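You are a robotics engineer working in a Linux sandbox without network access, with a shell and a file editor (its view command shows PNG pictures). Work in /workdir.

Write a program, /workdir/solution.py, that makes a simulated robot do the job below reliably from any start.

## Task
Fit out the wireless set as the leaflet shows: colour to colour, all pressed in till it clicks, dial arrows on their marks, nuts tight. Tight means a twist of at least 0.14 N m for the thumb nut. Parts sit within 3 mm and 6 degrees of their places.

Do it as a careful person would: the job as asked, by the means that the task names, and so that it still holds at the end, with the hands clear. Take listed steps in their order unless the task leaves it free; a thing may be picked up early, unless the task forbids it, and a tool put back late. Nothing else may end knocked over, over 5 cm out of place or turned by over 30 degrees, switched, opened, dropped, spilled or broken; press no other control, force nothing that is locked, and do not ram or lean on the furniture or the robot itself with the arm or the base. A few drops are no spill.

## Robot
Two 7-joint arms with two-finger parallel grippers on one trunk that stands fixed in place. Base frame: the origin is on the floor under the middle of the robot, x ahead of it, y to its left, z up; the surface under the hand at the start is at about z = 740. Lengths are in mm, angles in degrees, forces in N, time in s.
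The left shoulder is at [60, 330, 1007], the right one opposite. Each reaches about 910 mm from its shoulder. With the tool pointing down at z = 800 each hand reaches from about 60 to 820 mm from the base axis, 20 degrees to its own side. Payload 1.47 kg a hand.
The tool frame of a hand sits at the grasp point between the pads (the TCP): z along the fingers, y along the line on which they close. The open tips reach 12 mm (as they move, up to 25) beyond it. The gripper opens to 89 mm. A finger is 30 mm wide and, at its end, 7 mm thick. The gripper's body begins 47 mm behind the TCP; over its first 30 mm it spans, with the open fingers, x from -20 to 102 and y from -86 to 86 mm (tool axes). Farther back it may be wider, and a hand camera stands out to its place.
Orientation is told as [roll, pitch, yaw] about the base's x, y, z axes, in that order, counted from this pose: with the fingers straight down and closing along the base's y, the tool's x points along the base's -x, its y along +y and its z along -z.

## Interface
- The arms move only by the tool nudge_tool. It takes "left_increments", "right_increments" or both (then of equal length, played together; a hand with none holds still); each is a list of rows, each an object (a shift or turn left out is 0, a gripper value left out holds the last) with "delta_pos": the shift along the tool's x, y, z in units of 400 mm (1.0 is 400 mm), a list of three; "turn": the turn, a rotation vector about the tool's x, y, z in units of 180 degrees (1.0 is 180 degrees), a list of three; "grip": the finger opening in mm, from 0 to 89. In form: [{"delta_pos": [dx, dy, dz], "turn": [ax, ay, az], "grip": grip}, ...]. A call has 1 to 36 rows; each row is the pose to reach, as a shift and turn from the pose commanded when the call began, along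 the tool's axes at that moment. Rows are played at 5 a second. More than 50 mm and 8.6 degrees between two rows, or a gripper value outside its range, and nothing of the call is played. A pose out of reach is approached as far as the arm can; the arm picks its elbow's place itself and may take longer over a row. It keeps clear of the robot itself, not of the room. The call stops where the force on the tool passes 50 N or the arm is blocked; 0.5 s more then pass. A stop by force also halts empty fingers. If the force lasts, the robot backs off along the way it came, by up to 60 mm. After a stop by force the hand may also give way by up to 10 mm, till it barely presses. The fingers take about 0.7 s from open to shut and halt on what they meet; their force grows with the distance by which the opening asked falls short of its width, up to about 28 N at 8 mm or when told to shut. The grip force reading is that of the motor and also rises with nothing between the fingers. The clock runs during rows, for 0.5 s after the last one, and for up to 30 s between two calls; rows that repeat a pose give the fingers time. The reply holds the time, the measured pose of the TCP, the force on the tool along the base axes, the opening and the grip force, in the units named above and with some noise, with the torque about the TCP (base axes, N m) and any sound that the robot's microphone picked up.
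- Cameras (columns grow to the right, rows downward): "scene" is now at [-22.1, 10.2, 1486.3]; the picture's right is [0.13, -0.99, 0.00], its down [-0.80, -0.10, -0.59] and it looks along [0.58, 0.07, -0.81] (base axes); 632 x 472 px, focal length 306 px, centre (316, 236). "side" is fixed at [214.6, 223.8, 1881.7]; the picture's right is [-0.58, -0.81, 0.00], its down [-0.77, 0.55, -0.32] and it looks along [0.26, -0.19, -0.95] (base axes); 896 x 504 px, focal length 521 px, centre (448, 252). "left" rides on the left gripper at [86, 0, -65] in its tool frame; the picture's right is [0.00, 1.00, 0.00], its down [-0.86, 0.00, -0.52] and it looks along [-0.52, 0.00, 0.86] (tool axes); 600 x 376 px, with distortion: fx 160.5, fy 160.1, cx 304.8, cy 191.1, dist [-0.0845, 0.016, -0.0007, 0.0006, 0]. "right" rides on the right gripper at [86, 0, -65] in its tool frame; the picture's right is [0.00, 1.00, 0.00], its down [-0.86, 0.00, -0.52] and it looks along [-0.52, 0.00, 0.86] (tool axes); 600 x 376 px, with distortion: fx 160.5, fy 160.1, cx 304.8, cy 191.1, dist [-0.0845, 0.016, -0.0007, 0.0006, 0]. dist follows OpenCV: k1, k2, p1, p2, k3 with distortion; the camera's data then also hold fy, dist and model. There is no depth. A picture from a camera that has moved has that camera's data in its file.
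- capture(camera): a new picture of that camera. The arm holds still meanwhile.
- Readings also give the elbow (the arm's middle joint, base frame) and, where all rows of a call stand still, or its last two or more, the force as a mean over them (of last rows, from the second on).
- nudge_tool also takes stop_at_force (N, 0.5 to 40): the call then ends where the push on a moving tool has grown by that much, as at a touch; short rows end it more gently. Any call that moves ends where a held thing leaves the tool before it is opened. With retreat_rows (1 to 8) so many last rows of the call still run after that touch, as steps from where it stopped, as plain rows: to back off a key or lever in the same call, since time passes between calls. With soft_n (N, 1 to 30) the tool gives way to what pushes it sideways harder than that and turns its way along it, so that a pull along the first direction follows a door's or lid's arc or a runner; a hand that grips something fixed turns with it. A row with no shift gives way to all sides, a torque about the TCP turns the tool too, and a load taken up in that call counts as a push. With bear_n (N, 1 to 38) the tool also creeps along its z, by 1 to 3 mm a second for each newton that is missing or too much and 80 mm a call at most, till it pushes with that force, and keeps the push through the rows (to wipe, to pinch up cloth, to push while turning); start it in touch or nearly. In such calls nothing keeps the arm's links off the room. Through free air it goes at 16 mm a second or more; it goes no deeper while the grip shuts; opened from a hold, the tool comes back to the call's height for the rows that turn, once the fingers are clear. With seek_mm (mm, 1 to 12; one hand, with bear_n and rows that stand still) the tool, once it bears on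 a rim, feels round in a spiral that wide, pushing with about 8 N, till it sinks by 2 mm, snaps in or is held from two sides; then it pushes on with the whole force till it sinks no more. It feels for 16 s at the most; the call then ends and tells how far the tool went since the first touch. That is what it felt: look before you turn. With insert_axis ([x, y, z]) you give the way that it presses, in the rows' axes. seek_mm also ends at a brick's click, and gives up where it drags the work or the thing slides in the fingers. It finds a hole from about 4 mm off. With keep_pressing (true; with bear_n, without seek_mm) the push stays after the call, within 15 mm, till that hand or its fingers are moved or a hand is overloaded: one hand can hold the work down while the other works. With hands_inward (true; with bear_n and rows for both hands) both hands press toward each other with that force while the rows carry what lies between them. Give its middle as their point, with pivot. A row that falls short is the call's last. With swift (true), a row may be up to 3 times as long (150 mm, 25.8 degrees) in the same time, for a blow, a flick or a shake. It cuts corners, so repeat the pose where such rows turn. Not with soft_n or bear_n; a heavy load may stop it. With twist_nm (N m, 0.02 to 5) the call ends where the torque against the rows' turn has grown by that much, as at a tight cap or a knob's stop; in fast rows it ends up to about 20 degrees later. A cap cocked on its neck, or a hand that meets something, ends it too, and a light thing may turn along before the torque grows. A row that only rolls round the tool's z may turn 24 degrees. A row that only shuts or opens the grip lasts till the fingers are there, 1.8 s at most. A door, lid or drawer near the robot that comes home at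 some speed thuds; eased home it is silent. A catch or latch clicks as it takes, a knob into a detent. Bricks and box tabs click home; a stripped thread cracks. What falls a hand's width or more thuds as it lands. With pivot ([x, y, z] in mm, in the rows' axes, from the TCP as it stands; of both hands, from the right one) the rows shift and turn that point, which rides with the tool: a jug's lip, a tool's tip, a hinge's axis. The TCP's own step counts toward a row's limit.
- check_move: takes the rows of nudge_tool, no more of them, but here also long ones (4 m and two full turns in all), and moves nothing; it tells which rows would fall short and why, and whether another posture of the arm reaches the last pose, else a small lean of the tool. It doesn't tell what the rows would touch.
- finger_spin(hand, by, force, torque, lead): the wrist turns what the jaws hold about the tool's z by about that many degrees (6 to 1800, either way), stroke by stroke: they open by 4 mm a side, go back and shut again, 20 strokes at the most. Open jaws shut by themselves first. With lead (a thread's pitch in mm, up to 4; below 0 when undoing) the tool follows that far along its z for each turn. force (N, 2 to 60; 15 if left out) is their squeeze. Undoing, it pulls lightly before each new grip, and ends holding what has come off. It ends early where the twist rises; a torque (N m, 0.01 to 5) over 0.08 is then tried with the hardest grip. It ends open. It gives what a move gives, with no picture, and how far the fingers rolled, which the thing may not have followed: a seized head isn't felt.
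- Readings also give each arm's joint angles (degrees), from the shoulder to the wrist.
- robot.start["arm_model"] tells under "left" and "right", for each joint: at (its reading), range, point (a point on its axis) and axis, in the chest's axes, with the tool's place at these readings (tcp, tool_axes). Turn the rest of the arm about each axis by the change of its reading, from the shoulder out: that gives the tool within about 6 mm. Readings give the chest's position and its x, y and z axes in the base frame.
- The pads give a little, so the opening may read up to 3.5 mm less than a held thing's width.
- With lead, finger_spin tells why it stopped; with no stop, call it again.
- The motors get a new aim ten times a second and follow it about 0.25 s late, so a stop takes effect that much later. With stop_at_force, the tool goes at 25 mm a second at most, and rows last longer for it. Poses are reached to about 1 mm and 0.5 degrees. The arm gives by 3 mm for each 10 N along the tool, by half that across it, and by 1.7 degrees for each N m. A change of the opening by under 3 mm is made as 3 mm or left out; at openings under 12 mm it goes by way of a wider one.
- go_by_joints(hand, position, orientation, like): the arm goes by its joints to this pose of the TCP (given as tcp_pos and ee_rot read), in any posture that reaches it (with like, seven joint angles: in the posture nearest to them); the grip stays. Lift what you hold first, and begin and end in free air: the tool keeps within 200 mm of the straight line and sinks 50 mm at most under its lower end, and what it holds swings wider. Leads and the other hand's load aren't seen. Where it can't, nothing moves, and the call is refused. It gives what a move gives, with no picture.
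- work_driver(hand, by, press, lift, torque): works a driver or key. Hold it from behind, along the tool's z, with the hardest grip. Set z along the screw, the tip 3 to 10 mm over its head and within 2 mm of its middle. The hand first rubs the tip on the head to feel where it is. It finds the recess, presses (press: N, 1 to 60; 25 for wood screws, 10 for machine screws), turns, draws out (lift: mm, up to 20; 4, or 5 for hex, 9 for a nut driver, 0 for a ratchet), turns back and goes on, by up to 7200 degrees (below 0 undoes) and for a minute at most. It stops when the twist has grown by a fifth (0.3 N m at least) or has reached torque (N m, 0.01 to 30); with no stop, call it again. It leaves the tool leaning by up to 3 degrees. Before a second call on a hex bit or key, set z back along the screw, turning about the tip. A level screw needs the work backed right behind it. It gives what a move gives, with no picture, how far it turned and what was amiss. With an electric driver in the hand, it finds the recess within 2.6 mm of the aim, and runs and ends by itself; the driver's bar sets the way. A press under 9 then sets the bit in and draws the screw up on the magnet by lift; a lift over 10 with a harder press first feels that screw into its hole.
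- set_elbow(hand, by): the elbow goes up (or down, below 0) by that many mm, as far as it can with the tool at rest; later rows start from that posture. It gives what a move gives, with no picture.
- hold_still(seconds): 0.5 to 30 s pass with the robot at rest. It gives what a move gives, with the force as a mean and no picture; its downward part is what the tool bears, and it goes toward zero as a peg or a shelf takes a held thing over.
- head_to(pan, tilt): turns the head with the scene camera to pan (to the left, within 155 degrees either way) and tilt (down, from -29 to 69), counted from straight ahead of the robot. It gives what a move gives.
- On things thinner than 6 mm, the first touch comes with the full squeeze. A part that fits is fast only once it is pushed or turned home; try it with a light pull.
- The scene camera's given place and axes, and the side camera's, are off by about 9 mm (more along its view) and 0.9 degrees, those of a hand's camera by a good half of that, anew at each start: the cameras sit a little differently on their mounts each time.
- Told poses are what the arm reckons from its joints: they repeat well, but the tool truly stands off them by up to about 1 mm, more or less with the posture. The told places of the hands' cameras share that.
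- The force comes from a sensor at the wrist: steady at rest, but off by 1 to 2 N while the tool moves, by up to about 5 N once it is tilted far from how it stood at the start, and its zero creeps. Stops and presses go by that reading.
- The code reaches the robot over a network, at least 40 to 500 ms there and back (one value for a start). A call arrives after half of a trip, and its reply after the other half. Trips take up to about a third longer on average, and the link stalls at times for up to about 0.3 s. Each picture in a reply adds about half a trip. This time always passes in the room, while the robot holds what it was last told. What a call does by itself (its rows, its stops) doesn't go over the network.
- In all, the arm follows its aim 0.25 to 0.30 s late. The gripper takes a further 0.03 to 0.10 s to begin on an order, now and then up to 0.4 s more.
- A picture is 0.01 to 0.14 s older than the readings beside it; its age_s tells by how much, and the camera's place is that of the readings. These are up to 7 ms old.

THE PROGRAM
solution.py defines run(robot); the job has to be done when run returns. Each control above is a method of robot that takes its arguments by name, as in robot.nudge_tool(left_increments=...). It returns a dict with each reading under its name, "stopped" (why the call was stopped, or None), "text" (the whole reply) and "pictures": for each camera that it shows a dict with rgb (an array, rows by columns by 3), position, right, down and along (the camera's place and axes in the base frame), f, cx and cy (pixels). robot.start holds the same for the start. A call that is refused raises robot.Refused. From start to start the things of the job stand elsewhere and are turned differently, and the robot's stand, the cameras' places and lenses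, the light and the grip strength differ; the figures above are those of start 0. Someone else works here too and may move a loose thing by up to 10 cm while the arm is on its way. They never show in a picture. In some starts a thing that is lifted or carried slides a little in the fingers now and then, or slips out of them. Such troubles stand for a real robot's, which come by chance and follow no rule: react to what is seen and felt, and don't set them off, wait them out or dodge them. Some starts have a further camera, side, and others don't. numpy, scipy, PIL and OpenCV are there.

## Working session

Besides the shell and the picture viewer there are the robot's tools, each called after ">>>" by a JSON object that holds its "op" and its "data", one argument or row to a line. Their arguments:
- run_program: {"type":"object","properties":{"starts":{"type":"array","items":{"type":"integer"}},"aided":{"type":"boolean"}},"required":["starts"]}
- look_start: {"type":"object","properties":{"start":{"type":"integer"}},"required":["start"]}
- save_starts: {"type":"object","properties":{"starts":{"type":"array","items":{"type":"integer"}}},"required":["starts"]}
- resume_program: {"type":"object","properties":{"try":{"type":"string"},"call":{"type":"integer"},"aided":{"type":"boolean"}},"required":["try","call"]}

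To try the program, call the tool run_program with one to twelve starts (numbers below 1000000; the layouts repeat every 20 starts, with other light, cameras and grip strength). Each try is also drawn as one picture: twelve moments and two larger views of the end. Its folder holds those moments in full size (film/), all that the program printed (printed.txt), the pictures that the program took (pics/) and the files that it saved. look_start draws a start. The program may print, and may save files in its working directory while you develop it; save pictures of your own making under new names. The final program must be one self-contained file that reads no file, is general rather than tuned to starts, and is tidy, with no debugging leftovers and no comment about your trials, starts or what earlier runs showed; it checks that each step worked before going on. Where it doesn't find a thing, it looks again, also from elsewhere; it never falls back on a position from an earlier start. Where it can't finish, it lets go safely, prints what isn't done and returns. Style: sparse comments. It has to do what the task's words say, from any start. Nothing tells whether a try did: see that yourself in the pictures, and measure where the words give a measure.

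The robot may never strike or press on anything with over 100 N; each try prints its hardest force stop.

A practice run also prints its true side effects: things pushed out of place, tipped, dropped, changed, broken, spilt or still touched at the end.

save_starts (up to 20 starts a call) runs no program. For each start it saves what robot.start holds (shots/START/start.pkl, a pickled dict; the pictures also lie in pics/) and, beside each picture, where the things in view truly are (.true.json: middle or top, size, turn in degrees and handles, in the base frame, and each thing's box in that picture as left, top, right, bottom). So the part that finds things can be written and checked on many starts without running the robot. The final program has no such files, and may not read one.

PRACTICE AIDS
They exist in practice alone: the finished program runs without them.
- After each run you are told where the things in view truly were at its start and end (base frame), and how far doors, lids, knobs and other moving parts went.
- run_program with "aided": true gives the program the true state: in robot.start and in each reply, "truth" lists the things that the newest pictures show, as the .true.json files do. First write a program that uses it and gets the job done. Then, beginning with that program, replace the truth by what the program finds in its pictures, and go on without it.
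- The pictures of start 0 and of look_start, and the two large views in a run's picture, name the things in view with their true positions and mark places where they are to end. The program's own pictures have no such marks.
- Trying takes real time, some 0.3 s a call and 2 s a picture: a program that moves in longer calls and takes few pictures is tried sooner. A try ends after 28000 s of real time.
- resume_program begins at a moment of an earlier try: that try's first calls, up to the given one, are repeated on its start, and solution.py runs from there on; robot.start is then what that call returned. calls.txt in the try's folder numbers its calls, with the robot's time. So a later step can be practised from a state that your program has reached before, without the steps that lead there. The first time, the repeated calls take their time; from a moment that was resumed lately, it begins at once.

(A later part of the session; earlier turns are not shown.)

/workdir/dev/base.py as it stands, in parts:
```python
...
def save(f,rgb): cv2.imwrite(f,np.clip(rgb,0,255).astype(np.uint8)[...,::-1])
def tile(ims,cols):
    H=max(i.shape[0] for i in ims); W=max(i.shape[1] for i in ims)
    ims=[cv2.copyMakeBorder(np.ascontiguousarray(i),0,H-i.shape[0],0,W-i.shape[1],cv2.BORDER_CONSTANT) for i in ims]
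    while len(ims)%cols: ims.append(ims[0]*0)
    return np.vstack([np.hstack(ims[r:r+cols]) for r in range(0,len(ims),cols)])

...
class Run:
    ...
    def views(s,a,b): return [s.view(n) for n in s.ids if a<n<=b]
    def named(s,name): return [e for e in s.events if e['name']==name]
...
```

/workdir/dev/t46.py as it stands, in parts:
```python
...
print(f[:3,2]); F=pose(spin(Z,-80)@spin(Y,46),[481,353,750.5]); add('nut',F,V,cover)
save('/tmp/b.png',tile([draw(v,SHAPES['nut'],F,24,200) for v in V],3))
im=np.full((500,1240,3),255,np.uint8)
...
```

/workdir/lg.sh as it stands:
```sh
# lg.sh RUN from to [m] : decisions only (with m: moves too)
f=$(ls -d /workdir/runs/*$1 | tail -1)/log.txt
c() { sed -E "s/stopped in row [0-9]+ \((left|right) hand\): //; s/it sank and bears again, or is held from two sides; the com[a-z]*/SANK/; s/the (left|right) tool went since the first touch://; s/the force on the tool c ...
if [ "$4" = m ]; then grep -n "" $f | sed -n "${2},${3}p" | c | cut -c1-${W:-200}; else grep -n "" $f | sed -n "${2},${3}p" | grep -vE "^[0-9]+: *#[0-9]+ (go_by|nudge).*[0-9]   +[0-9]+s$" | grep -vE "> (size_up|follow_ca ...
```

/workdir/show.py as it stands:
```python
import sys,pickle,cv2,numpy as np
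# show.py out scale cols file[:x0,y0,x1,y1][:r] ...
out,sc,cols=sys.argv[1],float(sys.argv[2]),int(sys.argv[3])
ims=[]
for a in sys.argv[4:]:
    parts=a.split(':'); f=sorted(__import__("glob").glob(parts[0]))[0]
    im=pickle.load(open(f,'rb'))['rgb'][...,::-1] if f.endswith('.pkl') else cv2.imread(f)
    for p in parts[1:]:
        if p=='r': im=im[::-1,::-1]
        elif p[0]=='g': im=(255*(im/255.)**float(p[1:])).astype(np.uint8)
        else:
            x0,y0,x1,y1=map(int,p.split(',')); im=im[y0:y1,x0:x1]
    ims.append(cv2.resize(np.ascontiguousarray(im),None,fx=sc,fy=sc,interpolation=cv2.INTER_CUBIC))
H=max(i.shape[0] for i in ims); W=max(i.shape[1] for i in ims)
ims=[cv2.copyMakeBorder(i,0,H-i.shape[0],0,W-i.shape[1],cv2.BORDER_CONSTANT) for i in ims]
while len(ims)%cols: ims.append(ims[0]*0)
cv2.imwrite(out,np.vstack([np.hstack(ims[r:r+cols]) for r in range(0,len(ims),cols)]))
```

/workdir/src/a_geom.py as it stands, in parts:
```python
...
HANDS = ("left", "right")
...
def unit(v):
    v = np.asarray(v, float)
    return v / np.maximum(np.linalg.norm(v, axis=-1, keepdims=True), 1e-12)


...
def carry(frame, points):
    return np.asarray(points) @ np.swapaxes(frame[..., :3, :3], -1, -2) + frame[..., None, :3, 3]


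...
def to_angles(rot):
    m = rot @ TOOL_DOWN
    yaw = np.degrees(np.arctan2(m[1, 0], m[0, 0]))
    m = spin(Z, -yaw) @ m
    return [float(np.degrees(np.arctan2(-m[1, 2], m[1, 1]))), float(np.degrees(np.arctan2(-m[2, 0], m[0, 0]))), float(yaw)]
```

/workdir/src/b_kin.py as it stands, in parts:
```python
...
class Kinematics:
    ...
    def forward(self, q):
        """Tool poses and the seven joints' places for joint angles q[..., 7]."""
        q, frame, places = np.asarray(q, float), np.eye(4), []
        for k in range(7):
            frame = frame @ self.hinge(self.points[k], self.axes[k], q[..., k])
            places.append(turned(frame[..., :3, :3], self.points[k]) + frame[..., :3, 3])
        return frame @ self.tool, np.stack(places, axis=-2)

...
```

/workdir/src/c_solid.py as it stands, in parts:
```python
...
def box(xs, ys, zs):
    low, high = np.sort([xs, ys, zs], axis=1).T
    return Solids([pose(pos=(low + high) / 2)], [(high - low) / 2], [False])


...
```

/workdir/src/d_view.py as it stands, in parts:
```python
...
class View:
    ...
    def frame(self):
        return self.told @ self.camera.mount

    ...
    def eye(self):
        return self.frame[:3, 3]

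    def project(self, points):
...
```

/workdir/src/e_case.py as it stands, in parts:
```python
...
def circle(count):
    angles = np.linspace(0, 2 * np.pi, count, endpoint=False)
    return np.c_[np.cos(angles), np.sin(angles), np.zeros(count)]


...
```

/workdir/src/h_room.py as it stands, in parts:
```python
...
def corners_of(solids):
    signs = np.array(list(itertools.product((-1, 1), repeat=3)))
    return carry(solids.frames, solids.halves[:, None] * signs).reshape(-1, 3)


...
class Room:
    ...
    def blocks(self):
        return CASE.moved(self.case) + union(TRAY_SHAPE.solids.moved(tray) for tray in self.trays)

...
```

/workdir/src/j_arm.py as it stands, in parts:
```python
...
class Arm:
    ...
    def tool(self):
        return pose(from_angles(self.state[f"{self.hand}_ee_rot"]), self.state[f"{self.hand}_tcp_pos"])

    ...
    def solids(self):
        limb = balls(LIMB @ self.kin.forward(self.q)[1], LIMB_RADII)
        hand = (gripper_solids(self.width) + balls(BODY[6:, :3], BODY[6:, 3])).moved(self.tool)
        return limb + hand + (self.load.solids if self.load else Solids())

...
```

View /tmp/a.png

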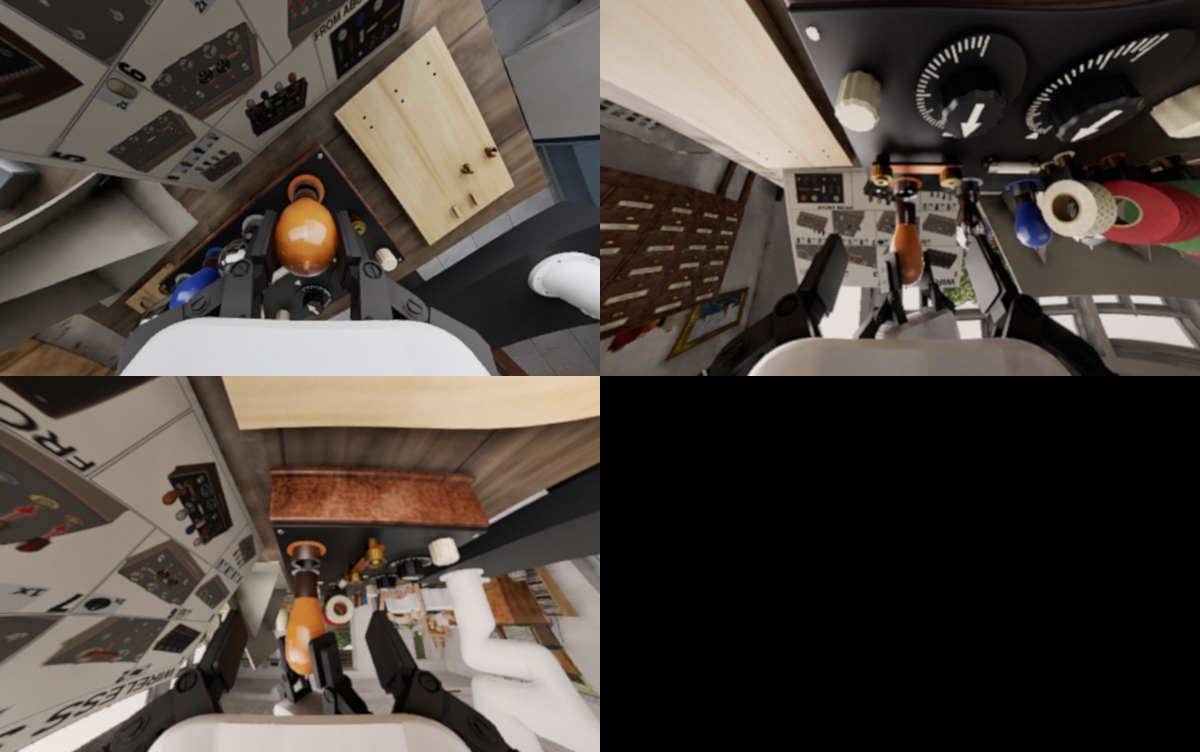

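```bash
cd /workdir && cat >> dev/base.py <<'E'
def arms_of(r):
    class R: start=r.start
    st=dict(r.start,clicks=0); return [Arm(R,h,st) for h in HANDS]
def put(arm,q,w):
    st=arm.state; t=arm.kin.forward(np.array(q,float))[0]; st[arm.hand+'_joint angles']=q; st[arm.hand+'_ee_rot']=to_angles(t[:3,:3]); st[arm.hand+'_tcp_pos']=t[:3,3]; st[arm.hand+'_grip_width']=w
def wire(v,solids,im=None,col=(0,255,0)):
    im=v.image.copy() if im is None else im
    for f,h,rd in zip(solids.frames,solids.halves,solids.rounded):
        if rd: L=[np.c_[circle(40)[:,:2]*h[0],np.full(40,s*h[2])] for s in (-1,1)]
        else:
            c=np.array(list(itertools.product((-1,1),repeat=3)))*h; L=[np.linspace(c[i],c[j],150) for i in range(8) for j in range(i) if bin(i^j).count('1')==1]
        P=carry(f,np.concatenate(L)); P=P[unit(P-v.eye)@v.frame[:3,2]>.3]
        for x,y in v.project(P):
            if 0<=x<600 and 0<=y<376: im[int(y),int(x)]=col
    return im
E
cat > dev/t58.py <<'E'
exec(open('/workdir/dev/base.py').read())
r=Run('308'); room=r.room
print(room.near,room.far,room.left,room.right); print(np.c_[room.back.frames[:,:3,3],room.back.halves].round())
print(corners_of(room.back)[::8].round())
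V=r.views(2040,2060); save('/tmp/a.png',tile([wire(v,room.back+room.blocks()) for v in V[:4]],2))
e=[e for e in r.named('close_on') if e['n0']>=2050][0]; print(e['args'][1]); tool=e['args'][0][2]@e['args'][1][2]; print(tool.round(2),to_angles(tool[:3,:3]))
E
python dev/t58.py; W=250 bash lg.sh 308 2790 2830 m | head -30
```

```text
348.87226988108296 724.2336622008986 627.7144791568436 -479.2855208431564
[[1088. -439.  841.  200.   30.  134.]
 [1070. -373.  841.  200.   46.  134.]
 [1064. -329.  841.  200.    8.  134.]
 [ 980. -316.  841.  200.   16.  134.]
 [ 974. -275.  841.  200.   35.  134.]
 [ 968. -215.  841.  200.   35.  134.]
 [ 962. -148.  841.  200.   42.  134.]
 [ 956.  -74.  841.  200.   41.  134.]
 [ 950.    1.  841.  200.   44.  134.]
 [ 974.   41.  841.  200.    6.  134.]
 [ 998.   44.  841.  200.    6.  134.]
 [1022.   47.  841.  200.    6.  134.]
 [1028.   50.  841.  200.    6.  134.]
 [1034.   53.  841.  200.    6.  134.]
 [1040.   56.  841.  200.    6.  134.]
 [1082.   67.  841.  200.   14.  134.]
 [1088.   95.  841.  200.   24.  134.]
 [1070.  118.  841.  200.    8.  134.]
 [ 962.  274.  841.  200.  158.  134.]
 [ 974.  430.  841.  200.    8.  134.]
 [ 980.  440.  841.  200.   12.  134.]
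 [ 986.  461.  841.  200.   18.  134.]
 [1070.  476.  841.  200.    6.  134.]
 [1076.  479.  841.  200.    6.  134.]
 [1088.  547.  841.  200.   71.  134.]]
[[ 870. -469.  740.]
 [ 852. -418.  740.]
 [ 846. -337.  740.]
 [ 762. -331.  740.]
 [ 756. -310.  740.]
 [ 750. -250.  740.]
 [ 744. -190.  740.]
 [ 738. -115.  740.]
 [ 732.  -43.  740.]
 [ 756.   35.  740.]
 [ 780.   38.  740.]
 [ 804.   41.  740.]
 [ 810.   44.  740.]
 [ 816.   47.  740.]
 [ 822.   50.  740.]
 [ 864.   53.  740.]
 [ 870.   71.  740.]
 [ 852.  110.  740.]
 [ 744.  116.  740.]
 [ 756.  422.  740.]
 [ 762.  428.  740.]
 [ 768.  443.  740.]
 [ 852.  470.  740.]
 [ 858.  473.  740.]
 [ 870.  476.  740.]]
('grip', 'left', array([[  0.5 ,  -0.02,   0.87, -11.69],
       [ -0.01,  -1.  ,  -0.02,   0.21],
       [  0.87,  -0.  ,  -0.5 ,  37.75],
       [  0.  ,   0.  ,   0.  ,   1.  ]]), np.float64(43.5))
[[ -0.43   0.84   0.33 632.3 ]
 [  0.66   0.54  -0.51 521.92]
 [ -0.61   0.    -0.79 770.79]
 [  0.     0.     0.     1.  ]] [1.0435609155919214e-14, -37.75082331426838, -57.193889116975996]
2790:  #2056 go_by l t=3383 [645.8 502 823 ] [0 -24 -60] g 88.8 [stops so far: 1, the hardest at 78 N]
2791:  #2058 go_by l t=3386 [650.7 489 874.3] [-0 -7 180] g 88.8 [stops so far: 1, the hardest at 78 N]
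2792:  #2059 go_by l t=3386 [650.9 488.7 825.7] [-0 -7 180] g 88.8 [stops so far: 1, the hardest at 78 N]
2793:  #2061 go_by l t=3388 [650.6 488.9 936 ] [-0 -6 180] g 88.8 [stops so far: 1, the hardest at 78 N]
2794:  #2062 go_by l t=3390 [645.8 476.7 822.9] [-0 -24 60] g 88.8 [stops so far: 1, the hardest at 78 N]
2795:  > size_up <orange valve [653.4 489.2 764.3] z[-54 83 -13] x-65 s=0.46 > [v2057 v2060 v2063]
2796:  < size_up True <orange valve [653.2 489.7 764.4] z[-55 83 -12] x-66 s=0.53 >
2797: < inspect False <orange valve [653.2 489.7 764.4] z[-55 83 -12] x-66 s=0.53 >
2798: > route <orange valve [653.2 489.7 764.4] z[-55 83 -12] x-66 s=0.53 > seat orange valve False
2799: < route move 6.4 [grip left w44 [-11.7 0.2 37.8] z[87 -2 -50] x-1] -> [618.9 525.7 788 ] z[0 0 100] x16 REST
2800: > close_on <orange valve [653.2 489.7 764.4] z[-55 83 -12] x-66 s=0.53 > grip left w44 [-11.7 0.2 37.8] z[87 -2 -50] x-1
2801:  #2064 go_by l t=3393 [429.5 180 1080.3] [-0 0 135] g 88.8 [stops so far: 1, the hardest at 78 N]
2802:  #2065 go_by l t=3396 [625.9 534.3 816.7] [0 -36 -57] F [4.7 -6.8 7.1] g 88.8 [stops so far: 1, the hardest at 78 N]
2803:  #2066 go_by l t=3397 [625.6 534.3 816.2] [1 -36 -57] F [4.9 -6.7 7.3] g 88.8 [stops so far: 1, the hardest at 78 N]
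2804:  #2067 go_by l t=3397 [625.6 534.2 816.2] [1 -36 -57] F [4.8 -6.7 7.1] g 88.8 [stops so far: 1, the hardest at 78 N]
2805:  ~ the left arm did not get there
2806: ! close_on TROUBLE the left arm did not get there
2807:! advance TROUBLE the left arm did not get there
2808:> recover
2809:< recover 
2810:> advance <orange valve [653.2 489.7 764.4] z[-55 83 -12] x-66 s=0.53 > seat orange valve
2811: > inspect <orange valve [653.2 489.7 764.4] z[-55 83 -12] x-66 s=0.53 >
2812:  #2068 go_by l t=3399 [645.5 503.2 823.3] [0 -24 -60] g 88.8 [stops so far: 1, the hardest at 78 N]
2813:  #2070 go_by l t=3401 [649.8 489.9 875.1] [0 -7 -180] g 88.8 [stops so far: 1, the hardest at 78 N]
2814:  #2071 go_by l t=3402 [650.2 490 825.1] [0 -7 -180] g 88.8 [stops so far: 1, the hardest at 78 N]
2815:  #2073 go_by l t=3404 [650.6 490.4 935.2] [0 -7 -180] g 88.8 [stops so far: 1, the hardest at 78 N]
2816:  #2074 go_by l t=3406 [645.9 476.3 823.3] [0 -24 60] g 88.8 [stops so far: 1, the hardest at 78 N]
2817:  > size_up <orange valve [653.2 489.7 764.4] z[-55 83 -12] x-66 s=0.53 > [v2069 v2072 v2075]
2818:  < size_up True <orange valve [653.1 490.1 764.4] z[-55 83 -12] x-66 s=0.53 >
2819: < inspect False <orange valve [653.1 490.1 764.4] z[-55 83 -12] x-66 s=0.53 >
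```

View /tmp/a.png

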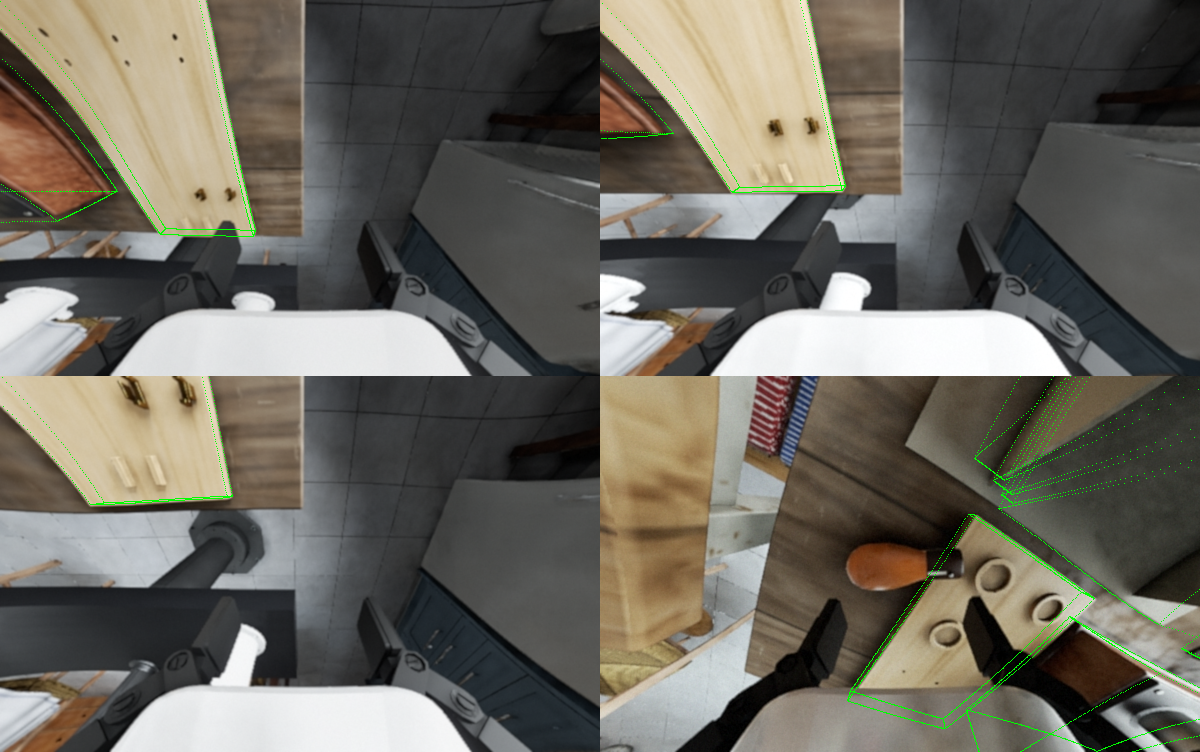

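```bash
cd /workdir && cat > dev/t58.py <<'E'
exec(open('/workdir/dev/base.py').read())
ims=[]
for n in range(20):
    f=glob.glob(f'/workdir/shots/{n}/pics/*scene.png')[0]; im=cv2.imread(f)[...,::-1]; im=cv2.resize(im[40:400],None,fx=.5,fy=.5,interpolation=cv2.INTER_AREA).copy()
    cv2.putText(im,str(n),(2,14),0,.5,(255,0,255),2); ims.append(im)
save('/tmp/a.png',tile(ims,4))
r=Run('308')
V=r.views(2050,2076); save('/tmp/b.png',tile([v.image for v in V[:4]],2))
E
python dev/t58.py
```

```text
(no output)
```

View /tmp/a.png

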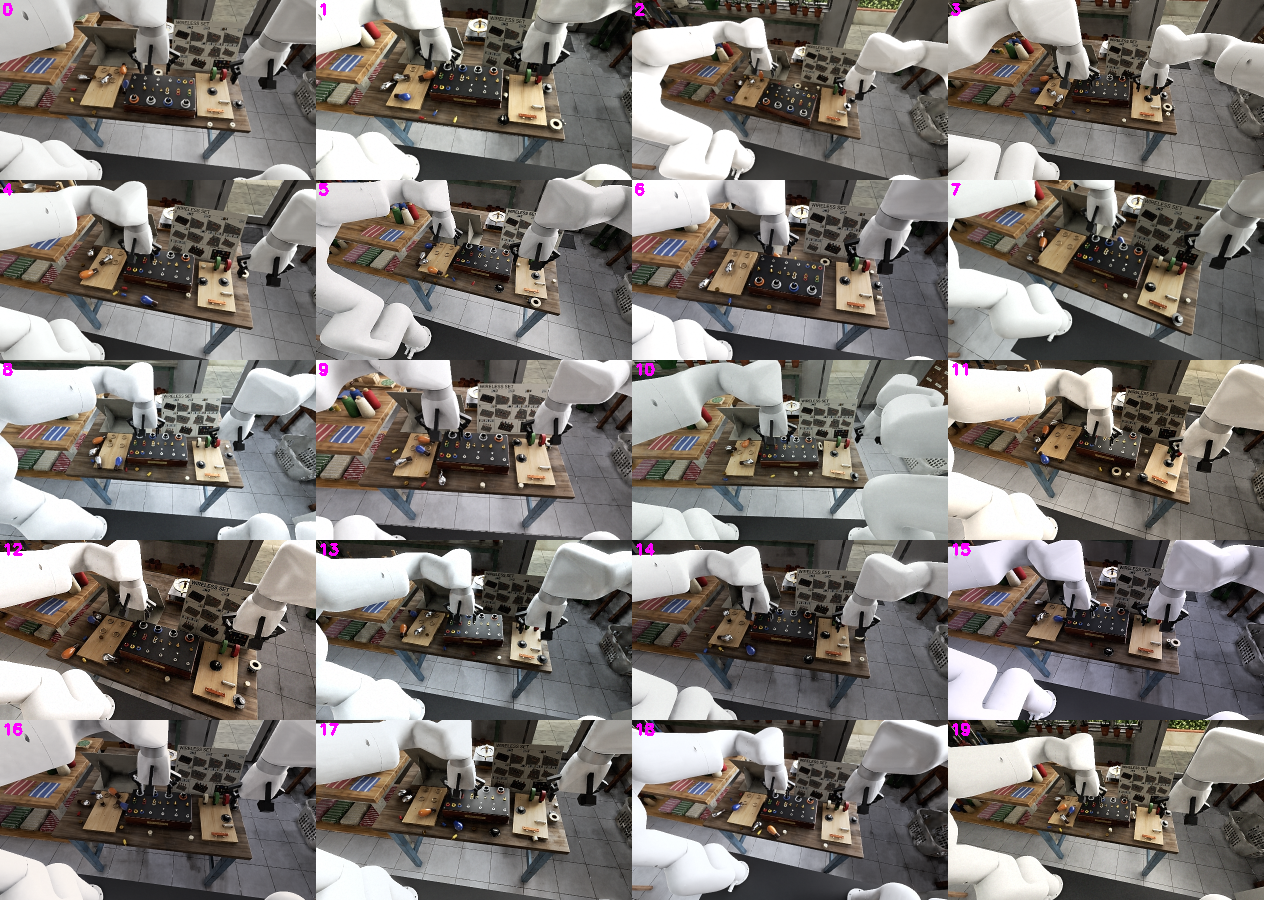

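View /tmp/b.png

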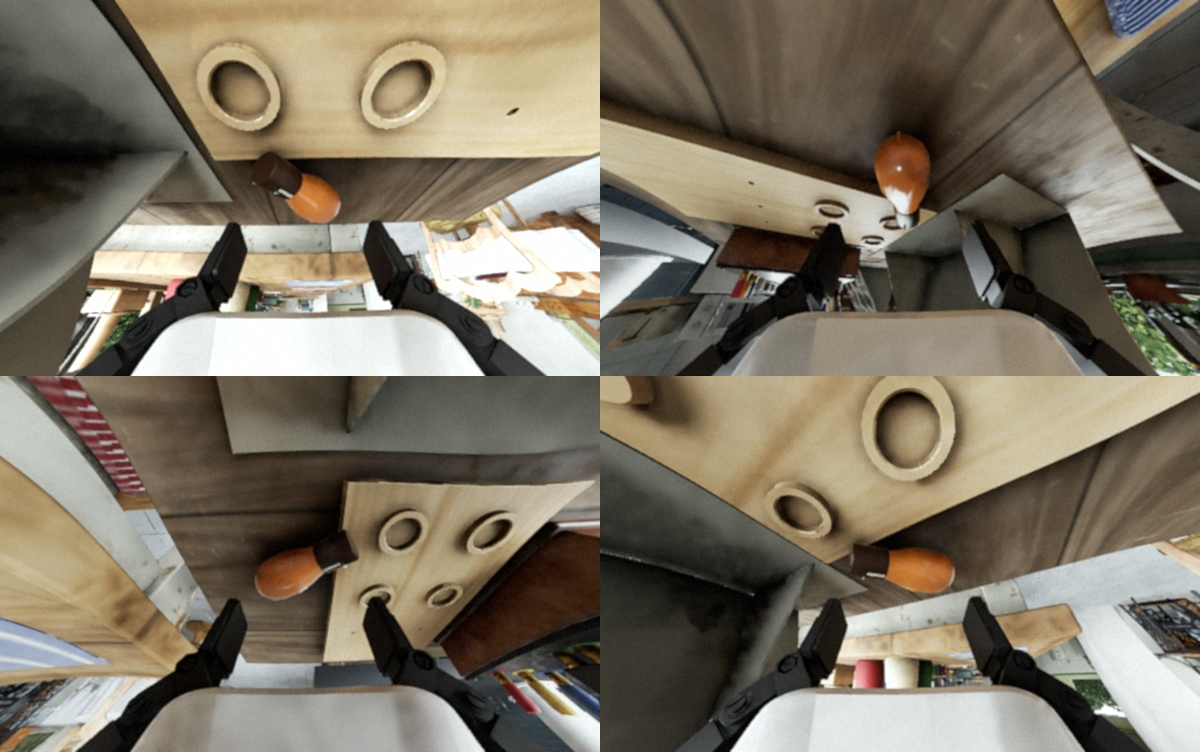

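```bash
cd /workdir && cat > dev/t58.py <<'E'
exec(open('/workdir/dev/base.py').read())
r=Run('308'); room=r.room
V=r.views(2045,2076); V0=r.views(0,8)
def ray(v,px):
    g=lambda d: v.project(v.eye+100*(v.frame[:3,:3]@np.r_[d,1]))-px
    d=least_squares(g,(np.array(px)-v.centre)/v.focus).x; return unit(v.frame[:3,:3]@np.r_[d,1])
W=r.views(2050,2076)
for v,px in ((W[0],(330,252)),(W[0],(330,279)),(W[3],(380,224)),(W[3],(380,250)),(W[2],(100,170)),(W[2],(60,230))):
    d=ray(v,px); print(v.eye.round(),d.round(2),[ (v.eye+d*(y-v.eye[1])/d[1]).round()[[0,2]] for y in (640,655,670,700)])
ims=[]
for v in (W[0],W[2],W[3],V0[2]):
    ims.append(wire(v,box((300,1000),(room.left+22,room.left+500),(855,900))))
save('/tmp/a.png',tile(ims,2))
E
python dev/t58.py
```

```text
[651. 365. 850.] [-0.14  0.96 -0.23] [array([610., 784.]), array([608., 781.]), array([605., 777.]), array([601., 770.])]
[651. 365. 850.] [-0.13  0.99 -0.09] [array([614., 825.]), array([612., 824.]), array([610., 822.]), array([606., 820.])]
[589. 381. 851.] [ 0.05  0.94 -0.34] [array([604., 756.]), array([605., 751.]), array([606., 745.]), array([607., 734.])]
[589. 381. 851.] [ 0.09  0.97 -0.21] [array([613., 795.]), array([615., 791.]), array([616., 788.]), array([619., 781.])]
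[746. 487. 884.] [-0.28  0.82 -0.5 ] [array([694., 789.]), array([689., 780.]), array([684., 771.]), array([674., 752.])]
[746. 487. 884.] [-0.4   0.86 -0.31] [array([674., 828.]), array([667., 823.]), array([660., 818.]), array([646., 807.])]
```

View /tmp/a.png

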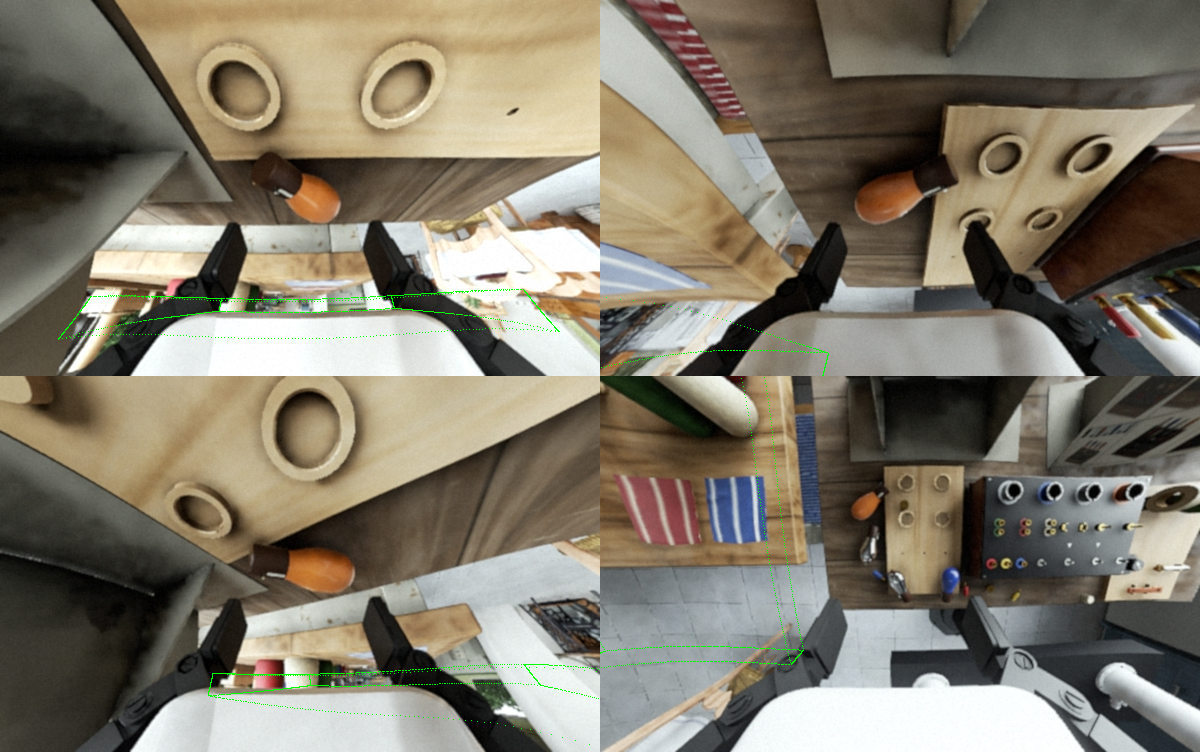

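```bash
cd /workdir && python dev/sm.py 010 311; W=210 bash lg.sh 311 1925 2085 m | grep -v "go_by\|> \(size_up\|fit_hold\|best_spin\|route\|let_go\|study\)\|< \(let_go\|study_hold\)" | cut -c1-200
```

```text
311 cartridge:miss@270,press,press,loose@353,press,press,loose@435,rv,press; redP:cant@796,cant@813,cant@831,rv,cant@899,cant@918,cant@935,rv,cant@1005,cant@1022,cant@1040,rv,cant@1112; yellowP:h,again@1202,again@1211,notin@1216,rest,lost@1251,rv,rv,rv; redC:h,press; creamC:press; silverV:rest,rv,rv,rv; silverV:rest,lost@1962,rest,press,noroom@2073; orangeV:rest; redP:cant@2244,cant@2263,rv,cant@2316,cant@2335,cant@2352,rv,cant@2408,cant@2426,cant@2443,rv,cant@2500,cant@2518,rv {'~ out of reach': 3, 'STRAYED': 15, 'REFUSED': 11, '~ no clear way': 5} END 15:14:43 cpu 159 rss 580 t 3268.8
1926:   < fit_hold [[524.1 692.2 807.5] z[-15 -15 98] x76 0.39 0.15]
1928:   < fit_hold [[524.1 692.2 807.5] z[-15 -15 98] x76 0.39 0.15]
1930:  #1497 nudge l t=2616 [514.9 683 830.4] [-0 60 -135] g 41.9
1931:  #1498 nudge l t=2617 [515.4 683.3 821.2] [-0 60 -135] F [-0.9 -0.6 2.2] g 41.9 {saf: 4}  
1932:  #1499 nudge l t=2619 [515.9 683.4 821.1] [-0 60 -135] g 41.9 {saf: 3} row 4 (left): FORCE asked; t 
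1934:   #1500 nudge l t=2620 [514.9 683.2 821.2] [-0 60 -135] g 56.7
1935:   #1501 nudge l t=2621 [509.9 677.7 827.1] [-0 60 -135] g 56.7
1936:   #1502 nudge l t=2623 [487.1 655.7 853.6] [0 60 -135] g 56.7
1938: < lay_down  left
1939:< advance  <silver valve [520.7 688.5 788 ] z[0 0 100] x75 s=0.39 | T-off [203.3 -372.5 77 ] yaw=-87.0 tilt=1>
1940:> advance <silver valve [520.7 688.5 788 ] z[0 0 100] x75 s=0.39 | T-off [203.3 -372.5 77 ] yaw=-87.0 tilt=1> seat silver valve
1941: > inspect <silver valve [520.7 688.5 788 ] z[0 0 100] x75 s=0.39 | T-off [203.3 -372.5 77 ] yaw=-87.0 tilt=1>
1942:  #1503 nudge l t=2624 [486.8 655.8 853.2] [0 60 -135] g 88.7
1951:  < size_up False <silver valve [520.7 688.5 788 ] z[0 0 100] x75 s=0.21 | T-off [203.3 -372.5 77 ] yaw=-87.0 tilt=1>
1952:  > seek_near <silver valve None s=0.21 > [520.7 688.5 788 ]
1957:   > find [<silver valve None s=0.21 >] [v1515 v1517 v1519 v1521] [520.7 688.5 755 ]
1958:   < find  [<silver valve [530.7 721.3 759 ] z[5 99 13] x105 s=0.49 | T-off [193.3 -405.3 106 ] yaw=-87.0 tilt=1>]
1959:  < seek_near  <silver valve [530.7 721.3 759 ] z[5 99 13] x105 s=0.49 | T-off [193.3 -405.3 106 ] yaw=-87.0 tilt=1>
1960:  ~ the silver valve was not where it had been seen
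1961: ! inspect TROUBLE the silver valve was not where it had been seen
1962:! advance TROUBLE the silver valve was not where it had been seen
1963:> recover
1964:< recover 
1965:> advance <silver valve [530.7 721.3 759 ] z[5 99 13] x105 s=0.49 | T-off [193.3 -405.3 106 ] yaw=-87.0 tilt=1> seat silver valve
1966: > inspect <silver valve [530.7 721.3 759 ] z[5 99 13] x105 s=0.49 | T-off [193.3 -405.3 106 ] yaw=-87.0 tilt=1>
1972:  < size_up True <silver valve [531.3 720.7 759 ] z[9 99 13] x104 s=0.45 | T-off [192.7 -404.7 106 ] yaw=-87.0 tilt=1>
1974:  < size_up True <orange valve [639.6 660.5 759.1] z[96 26 13] x3 s=0.47 >
1975: < inspect False <silver valve [531.3 720.7 759 ] z[9 99 13] x104 s=0.45 | T-off [192.7 -404.7 106 ] yaw=-87.0 tilt=1>
1977: < route move 5.9 [grip left w44 [-11.5 3.7 23.2] z[92 -29 -26] x-18] -> [520.7 688.5 788 ] z[0 0 100] x48 REST
1978: > close_on <silver valve [531.3 720.7 759 ] z[9 99 13] x104 s=0.45 | T-off [192.7 -404.7 106 ] yaw=-87.0 tilt=1> grip left w44 [-11.5 3.7 23.2] z[92 -29 -26] x-18
1981:  #1532 nudge l t=2672 [524.7 745.8 794.9] [15 -7 -99] g 62.9
1982:  #1533 nudge l t=2674 [530.4 741.9 774.2] [15 -7 -99] F [0 -0.1 0 ] g 62.9 {saf: 7}  
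1983:  #1534 nudge l t=2676 [530.4 741.9 774 ] [15 -7 -99] F [0.1 -0.1 0 ] g 43.7
1984: < close_on 
1985: #1535 nudge l t=2677 [529.9 741.9 785.4] [15 -7 -99] g 43.7
1986: #1536 nudge l t=2678 [530.3 741.9 828.8] [15 -7 -99] g 43.7
1987: > lay_down left <silver valve [531.5 720.2 814.1] z[9 99 13] x104 s=0.45 | T-off [192.5 -404.2 50.9] yaw=-87.0 tilt=1> arr(24, 4, 4)
1990:  #1539 nudge l t=2685 [524.4 676.4 829.4] [0 75 -75] F [0.3 -0.4 -1.1] g 43.7
1993:   < fit_hold [[521.6 687.2 802.2] z[0 -1 100] x122 0.34 0.30]
1995:  #1541 nudge l t=2686 [524.1 676.4 829.3] [0 75 -75] F [0.1 -0.2 -1.3] g 43.7
1996:  #1542 nudge l t=2688 [524 676.6 816.9] [0 75 -75] g 43.7 {saf: 4}  
1997:  #1543 nudge l t=2690 [524.1 676.5 811.2] [0 75 -75] g 43.7 {saf: 3} row 8 (left): FORCE asked; t 
1999:   #1544 nudge l t=2691 [524 676.5 811.1] [0 75 -75] g 57.4
2000:   #1545 nudge l t=2692 [526.1 668.8 816.2] [0 75 -75] g 57.4
2001:   #1546 nudge l t=2694 [534.1 636.9 840.2] [0 75 -75] g 57.4
2003: < lay_down  left
2004:< advance  <silver valve [520.7 688.5 788 ] z[0 0 100] x123 s=0.45 | T-off [203.3 -372.5 77 ] yaw=-87.0 tilt=1>
2005:> advance <silver valve [520.7 688.5 788 ] z[0 0 100] x123 s=0.45 | T-off [203.3 -372.5 77 ] yaw=-87.0 tilt=1> seat silver valve
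2006: > inspect <silver valve [520.7 688.5 788 ] z[0 0 100] x123 s=0.45 | T-off [203.3 -372.5 77 ] yaw=-87.0 tilt=1>
2007:  #1547 nudge l t=2695 [534.1 637.1 840.1] [0 75 -75] g 88.7
2015:  < size_up True <silver valve [520.6 687.8 788 ] z[0 0 100] x123 s=0.37 | T-off [203.4 -371.8 77 ] yaw=-87.0 tilt=1>
2022:  < size_up True <silver valve [520.8 686.8 788 ] z[0 0 100] x123 s=0.37 | T-off [203.2 -370.8 77 ] yaw=-87.0 tilt=1>
2024:  < size_up True <orange valve [638.4 660.6 759.1] z[96 25 13] x4 s=0.51 >
2025:  > find_key <silver valve [520.8 686.8 788 ] z[0 0 100] x123 s=0.37 | T-off [203.2 -370.8 77 ] yaw=-87.0 tilt=1> [v1550 v1553 v1556 v1559 v1563]
2027:   < best_spin [[520.8 686.8 788 ] z[0 0 100] x-140 0.58]
2028:   ~ no clear way
2032:   < best_spin [[520.8 686.8 788 ] z[0 0 100] x-141 0.59]
2033:  < find_key True <silver valve [520.8 686.8 788 ] z[0 0 100] x-141 s=0.37 | T-off [203.2 -370.8 77 ] yaw=-87.0 tilt=1>
2034: < inspect True <silver valve [520.8 686.8 788 ] z[0 0 100] x-141 s=0.37 | T-off [203.2 -370.8 77 ] yaw=-87.0 tilt=1>
2036: < route move 1.4 [grip left w44 [2.8 -1 31 ] z[-24 9 -97] x160] -> [723.1 133.8 867 ] z[0 0 100] x180 SEAT
2037: > close_on <silver valve [520.8 686.8 788 ] z[0 0 100] x-141 s=0.37 | T-off [203.2 -370.8 77 ] yaw=-87.0 tilt=1> grip left w44 [2.8 -1 31 ] z[-24 9 -97] x160
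2040:  #1570 nudge l t=2733 [513.1 683.4 841.3] [0 15 -161] g 62.9
2041:  #1571 nudge l t=2735 [518.7 685.7 819.1] [0 15 -161] g 62.9 {saf: 7}  
2042:  #1572 nudge l t=2737 [518.6 685.8 819.1] [0 15 -161] g 43.7
2043: < close_on 
2044: #1573 nudge l t=2738 [518.4 685.5 831.2] [0 15 -161] g 43.7
2045: #1574 nudge l t=2739 [518.4 685.6 874 ] [0 15 -161] g 43.7
2046: > insert left <silver valve [521.3 686.5 843 ] z[0 0 100] x-142 s=0.37 | T-off [202.7 -370.5 22 ] yaw=-87.0 tilt=1> seat silver valve [723.1 133.8 867 ] z[0 0 100] x180
2049:  #1577 nudge l t=2745 [720.4 134.7 927.6] [0 15 160] g 43.7
2052:   < fit_hold [[721.5 134.3 900.7] z[2 -1 100] x180 0.43 0.39]
2055:  < best_spin [[723.2 133.7 896.6] z[0 0 100] x155 0.00]
2056:  #1579 nudge l t=2747 [720.4 135.8 918.6] [0 15 160] g 43.7
2057:  #1580 nudge l t=2751 [723.3 133.7 900.3] [-0 16 160] F [-3.5 0.4 3.1] g 43.7 {bear_n: 38, seek_mm: 3} row 3 (left): it sank and bears again, or is held from two sides [ [2.8, -1.5, -8.2]]
2058: < insert False left <silver valve [726.7 132.5 869.4] z[-2 1 100] x180 s=0.37 | T-off [-2.7 183.5 -4.4] yaw=-87.0 tilt=1>
2060:  #1581 nudge l t=2752 [723.3 133.7 900.1] [0 16 160] g 57.4
2061:  #1582 nudge l t=2754 [721.3 134.7 908.5] [0 16 160] F [-0.3 0 0 ] g 57.4
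2062:  #1583 nudge l t=2756 [710.7 138.5 946.7] [0 16 160] g 57.4
2064: > height_in <silver valve [726.7 132.5 869.4] z[-2 1 100] x180 s=0.37 | T-off [-2.7 183.5 -4.4] yaw=-87.0 tilt=1> seat silver valve
2065:  #1584 nudge l t=2757 [710.8 138.5 946.7] [0 16 160] g 88.7
2069: < height_in 4.92 <silver valve [723 133.8 871.9] z[1 0 100] x180 s=0.39 | T-off [1 182.2 -6.9] yaw=-87.0 tilt=1>
2070: > press_home <silver valve [723 133.8 871.9] z[1 0 100] x180 s=0.39 | T-off [1 182.2 -6.9] yaw=-87.0 tilt=1>
2071:  ~ there is no room for the hand
2072: ! press_home TROUBLE there is no room for the hand
2073:! advance TROUBLE there is no room for the hand
2074:> recover
2075:< recover 
2076:> advance <silver valve [723 133.8 871.9] z[1 0 100] x180 s=0.39 | T-off [1 182.2 -6.9] yaw=-87.0 tilt=1> seat silver valve
2077: > inspect <silver valve [723 133.8 871.9] z[1 0 100] x180 s=0.39 | T-off [1 182.2 -6.9] yaw=-87.0 tilt=1>
2084:  < size_up True <silver valve [720.6 133.7 866 ] z[0 0 100] x180 s=0.38 | T-off [3.4 182.3 -1 ] yaw=-87.0 tilt=1>
2085:  > find_key <silver valve [720.6 133.7 866 ] z[0 0 100] x180 s=0.38 | T-off [3.4 182.3 -1 ] yaw=-87.0 tilt=1> [v1591 v1594 v1597]
```

```bash
cd /workdir && W=210 bash lg.sh 311 1790 1925 m | grep -v "go_by\|> \(size_up\|fit_hold\|best_spin\|route\|let_go\|study\|find\|sweep\|review\)\|< \(let_go\|study_hold\|size_up\|find\|sweep\)" | sed 's/| T-off[^>]*>/>/g' | cut -c1-190 | tail -50; W=210 bash lg.sh 311 1590 1680 m | grep -v "go_by\|> \(size_up\|fit_hold\|best_spin\|route\|let_go\|study\|find\|sweep\|review\)\|< \(let_go\|study_hold\|size_up\|find\|sweep\)" | sed 's/| T-off[^>]*>/>/g' | cut -c1-190 | tail -42
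```

```text
1809:< review 
1850:< review 
1879:  STRAYED [-3 -2 8 146 -20 7 25] [8 -2 -2 145 -22 8 26]
1892:< review 
1893:> advance <silver valve [754.7 639 774.1] z[-43 89 13] x116 s=0.42 > seat silver valve
1894: > inspect <silver valve [754.7 639 774.1] z[-43 89 13] x116 s=0.42 >
1906: < inspect False <silver valve [754.1 637.9 773.7] z[-39 91 13] x114 s=0.39 >
1908: < route move 5.8 [grip left w44 [-7.1 4.1 24.8] z[75 -43 -50] x-30] -> [520.7 688.5 788 ] z[0 0 100] x75 REST
1909: > close_on <silver valve [754.1 637.9 773.7] z[-39 91 13] x114 s=0.39 > grip left w44 [-7.1 4.1 24.8] z[75 -43 -50] x-30
1912:  #1486 nudge l t=2602 [729.5 658.2 803.9] [31 -18 -82] g 52.7
1913:  #1487 nudge l t=2604 [740.8 657.6 783.7] [31 -18 -82] g 52.7 {saf: 7}  
1914:  #1488 nudge l t=2605 [740.6 657.8 783.7] [31 -18 -82] g 41.9
1915: < close_on 
1916: #1489 nudge l t=2607 [741.2 657.2 795.3] [31 -18 -82] g 41.9
1917: #1490 nudge l t=2608 [740.1 657.4 838 ] [31 -18 -82] g 41.9
1918: > lay_down left <silver valve [753.2 637.4 827.6] z[-39 91 13] x116 s=0.39 > arr(24, 4, 4)
1923:  #1495 nudge l t=2615 [514.8 683 830.1] [-0 60 -135] g 41.9
1607:  STRAYED [42 -3 -21 131 26 60 62] [29 -3 -8 131 26 61 61]
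1612: < inspect True <cream coil [467.1 87.2 749.5] z[-31 -95 0] x9 s=0.60 >
1614: < route move 6.0 [grip left w56 [-15.2 0 10.4] z[50 0 -87] x-180] -> [649.9 214.2 872.5] z[0 0 100] x90 SEAT
1615: > close_on <cream coil [467.1 87.2 749.5] z[-31 -95 0] x9 s=0.60 > grip left w56 [-15.2 0 10.4] z[50 0 -87] x-180
1618:  #1215 nudge l t=2203 [461.7 70.2 785.7] [-0 60 -108] g 63.5
1619:  #1216 nudge l t=2205 [463.8 76.9 764.3] [-0 60 -108] g 63.5 {saf: 7}  
1620:  #1217 nudge l t=2207 [464.3 76.6 765.2] [-0 60 -108] g 56.1
1621: < close_on  <cream coil [467.1 87.2 749.5] z[-31 -95 0] x9 s=0.60 >
1622: #1218 nudge l t=2208 [464.2 77 777.1] [-0 60 -108] F [0 -0.2 -1.2] g 56.1
1623: #1219 nudge l t=2209 [464 77.6 819.5] [-0 60 -108] g 56.1
1624: > insert left <cream coil [467.1 87.5 804.2] z[-31 -95 0] x-153 s=0.60 > seat cream coil [649.9 214.2 872.5] z[0 0 100] x90
1627:  #1222 nudge l t=2217 [650.4 199.2 906.9] [-0 -30 90] g 56.1
1630:   < fit_hold [[650.5 212.1 895.2] z[0 21 98] x90 0.57 0.44]
1632:   < fit_hold [[650.5 212.1 895.2] z[0 21 98] x90 0.57 0.44]
1634:  #1224 nudge l t=2218 [649.9 198.7 898.5] [-0 -30 90] g 56.1
1635:  #1225 nudge l t=2237 [648.1 200 884.7] [0 -30 88] F [-2.2 -5 7.7] g 56.1 {bear_n: 38, seek_mm: 3}  [ [-0.9, 1.1, -0.6]]
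1636: < insert False left <cream coil [648.7 215.2 874.3] z[0 0 100] x88 s=0.60 >
1638:  #1226 nudge l t=2238 [648.1 200 884.7] [0 -30 88] g 70.1
1639:  #1227 nudge l t=2240 [647.2 201 887.3] [1 -30 88] F [0.2 -0.3 0 ] g 70.1
1640:  #1228 nudge l t=2242 [646.8 181.9 932.3] [0 -30 88] g 70.1
1642: > height_in <cream coil [648.7 215.2 874.3] z[0 0 100] x88 s=0.60 > seat cream coil
1643:  #1229 nudge l t=2243 [646.8 182 932.2] [0 -30 88] g 88.7
1647: < height_in 2.80 <cream coil [649.9 214.1 875.3] z[0 0 100] x-90 s=0.54 >
1648: > press_home <cream coil [649.9 214.1 875.3] z[0 0 100] x-90 s=0.54 >
1650:  #1236 nudge l t=2253 [649.6 214.1 956.6] [0 0 -120] g 0.0
1651:  #1237 nudge l t=2254 [649.7 214.1 932.7] [0 0 -120] g 0.0
1652:  #1238 nudge l t=2261 [651.1 213.9 923.5] [0 -0 -120] F [-0.6 0.6 2.3] g 0.0 {saf: 40} row 29 (left): FORCE asked;  [heard: snap]
1653:  #1239 nudge l t=2263 [648.4 213.4 966.7] [0 0 -120] F [0.1 -0.1 0 ] g 0.0
1654:  #1240 nudge l t=2264 [650.8 214.1 968.1] [0 0 -120] F [0 -0.3 0 ] g 0.0
1655: < press_home True <cream coil [649.9 214.1 875.3] z[0 0 100] x-90 s=0.54 >
1656:< advance  <cream coil [649.9 214.2 872.5] z[0 0 100] x-90 s=0.54 >
1657:> advance <silver valve [560.1 675.2 759.1] z[-63 -77 13] x-121 s=0.48 > seat silver valve
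1658: > inspect <silver valve [560.1 675.2 759.1] z[-63 -77 13] x-121 s=0.48 >
1659:  #1241 nudge l t=2265 [650.7 214.1 967.6] [0 0 -120] g 88.7
1670: < inspect False <silver valve [561.2 675.3 759.1] z[-60 -79 13] x-121 s=0.46 >
1672: < route move 4.7 [grip left w44 [-8.2 0.1 24.8] z[87 -1 -50] x-1] -> [520.7 688.5 788 ] z[0 0 100] x46 REST
1673: > close_on <silver valve [561.2 675.3 759.1] z[-60 -79 13] x-121 s=0.46 > grip left w44 [-8.2 0.1 24.8] z[87 -1 -50] x-1
1676:  #1254 nudge l t=2282 [542.1 650.2 791.9] [0 -22 52] g 52.7
1677:  #1255 nudge l t=2284 [546.8 657.4 770.6] [0 -22 52] g 52.7 {saf: 7}  
1678:  #1256 nudge l t=2286 [546.7 657.1 770.8] [0 -22 52] F [0.1 -0.4 0 ] g 42.8
1679: < close_on  <silver valve [561.2 675.3 759.1] z[-60 -79 13] x-121 s=0.46 >
1680: #1257 nudge l t=2287 [547.3 656.3 782.9] [0 -22 52] g 42.8
```

```bash
cd /workdir && cat > dev/t58.py <<'E'
exec(open('/workdir/dev/base.py').read())
r=Run('311'); room=r.room; print(room.near,room.far,room.left,room.right)
last=None
for e in r.events:
    if e['parts']:
        s=str([(p[1][:3],None if p[2] is None else p[2][:3,3].round(-1).astype(int).tolist()) for p in e['parts'] if p[1] in('blue valve',)])
        if s!=last: print(e['n0'],e['name'],s); last=s
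E
python dev/t58.py; python show.py /tmp/a.png 1 2 runs/010_start311/film/05*.png runs/010_start311/film/06*.png runs/010_start311/film/07*.png runs/010_start311/film/11*.png; ls runs/010_start311/film
```

```text
400.6996395990809 780.0045970397252 778.454062371877 -331.54593762812306
0 survey [('blu', None)]
100 advance [('blu', [430, 540, 770])]
412 advance [('blu', None)]
00_0s.png
01_56s.png
02_105s.png
03_196s.png
04_423s.png
05_791s.png
06_1139s.png
07_1408s.png
08_1732s.png
09_2261s.png
10_2785s.png
11_3269s.png
```

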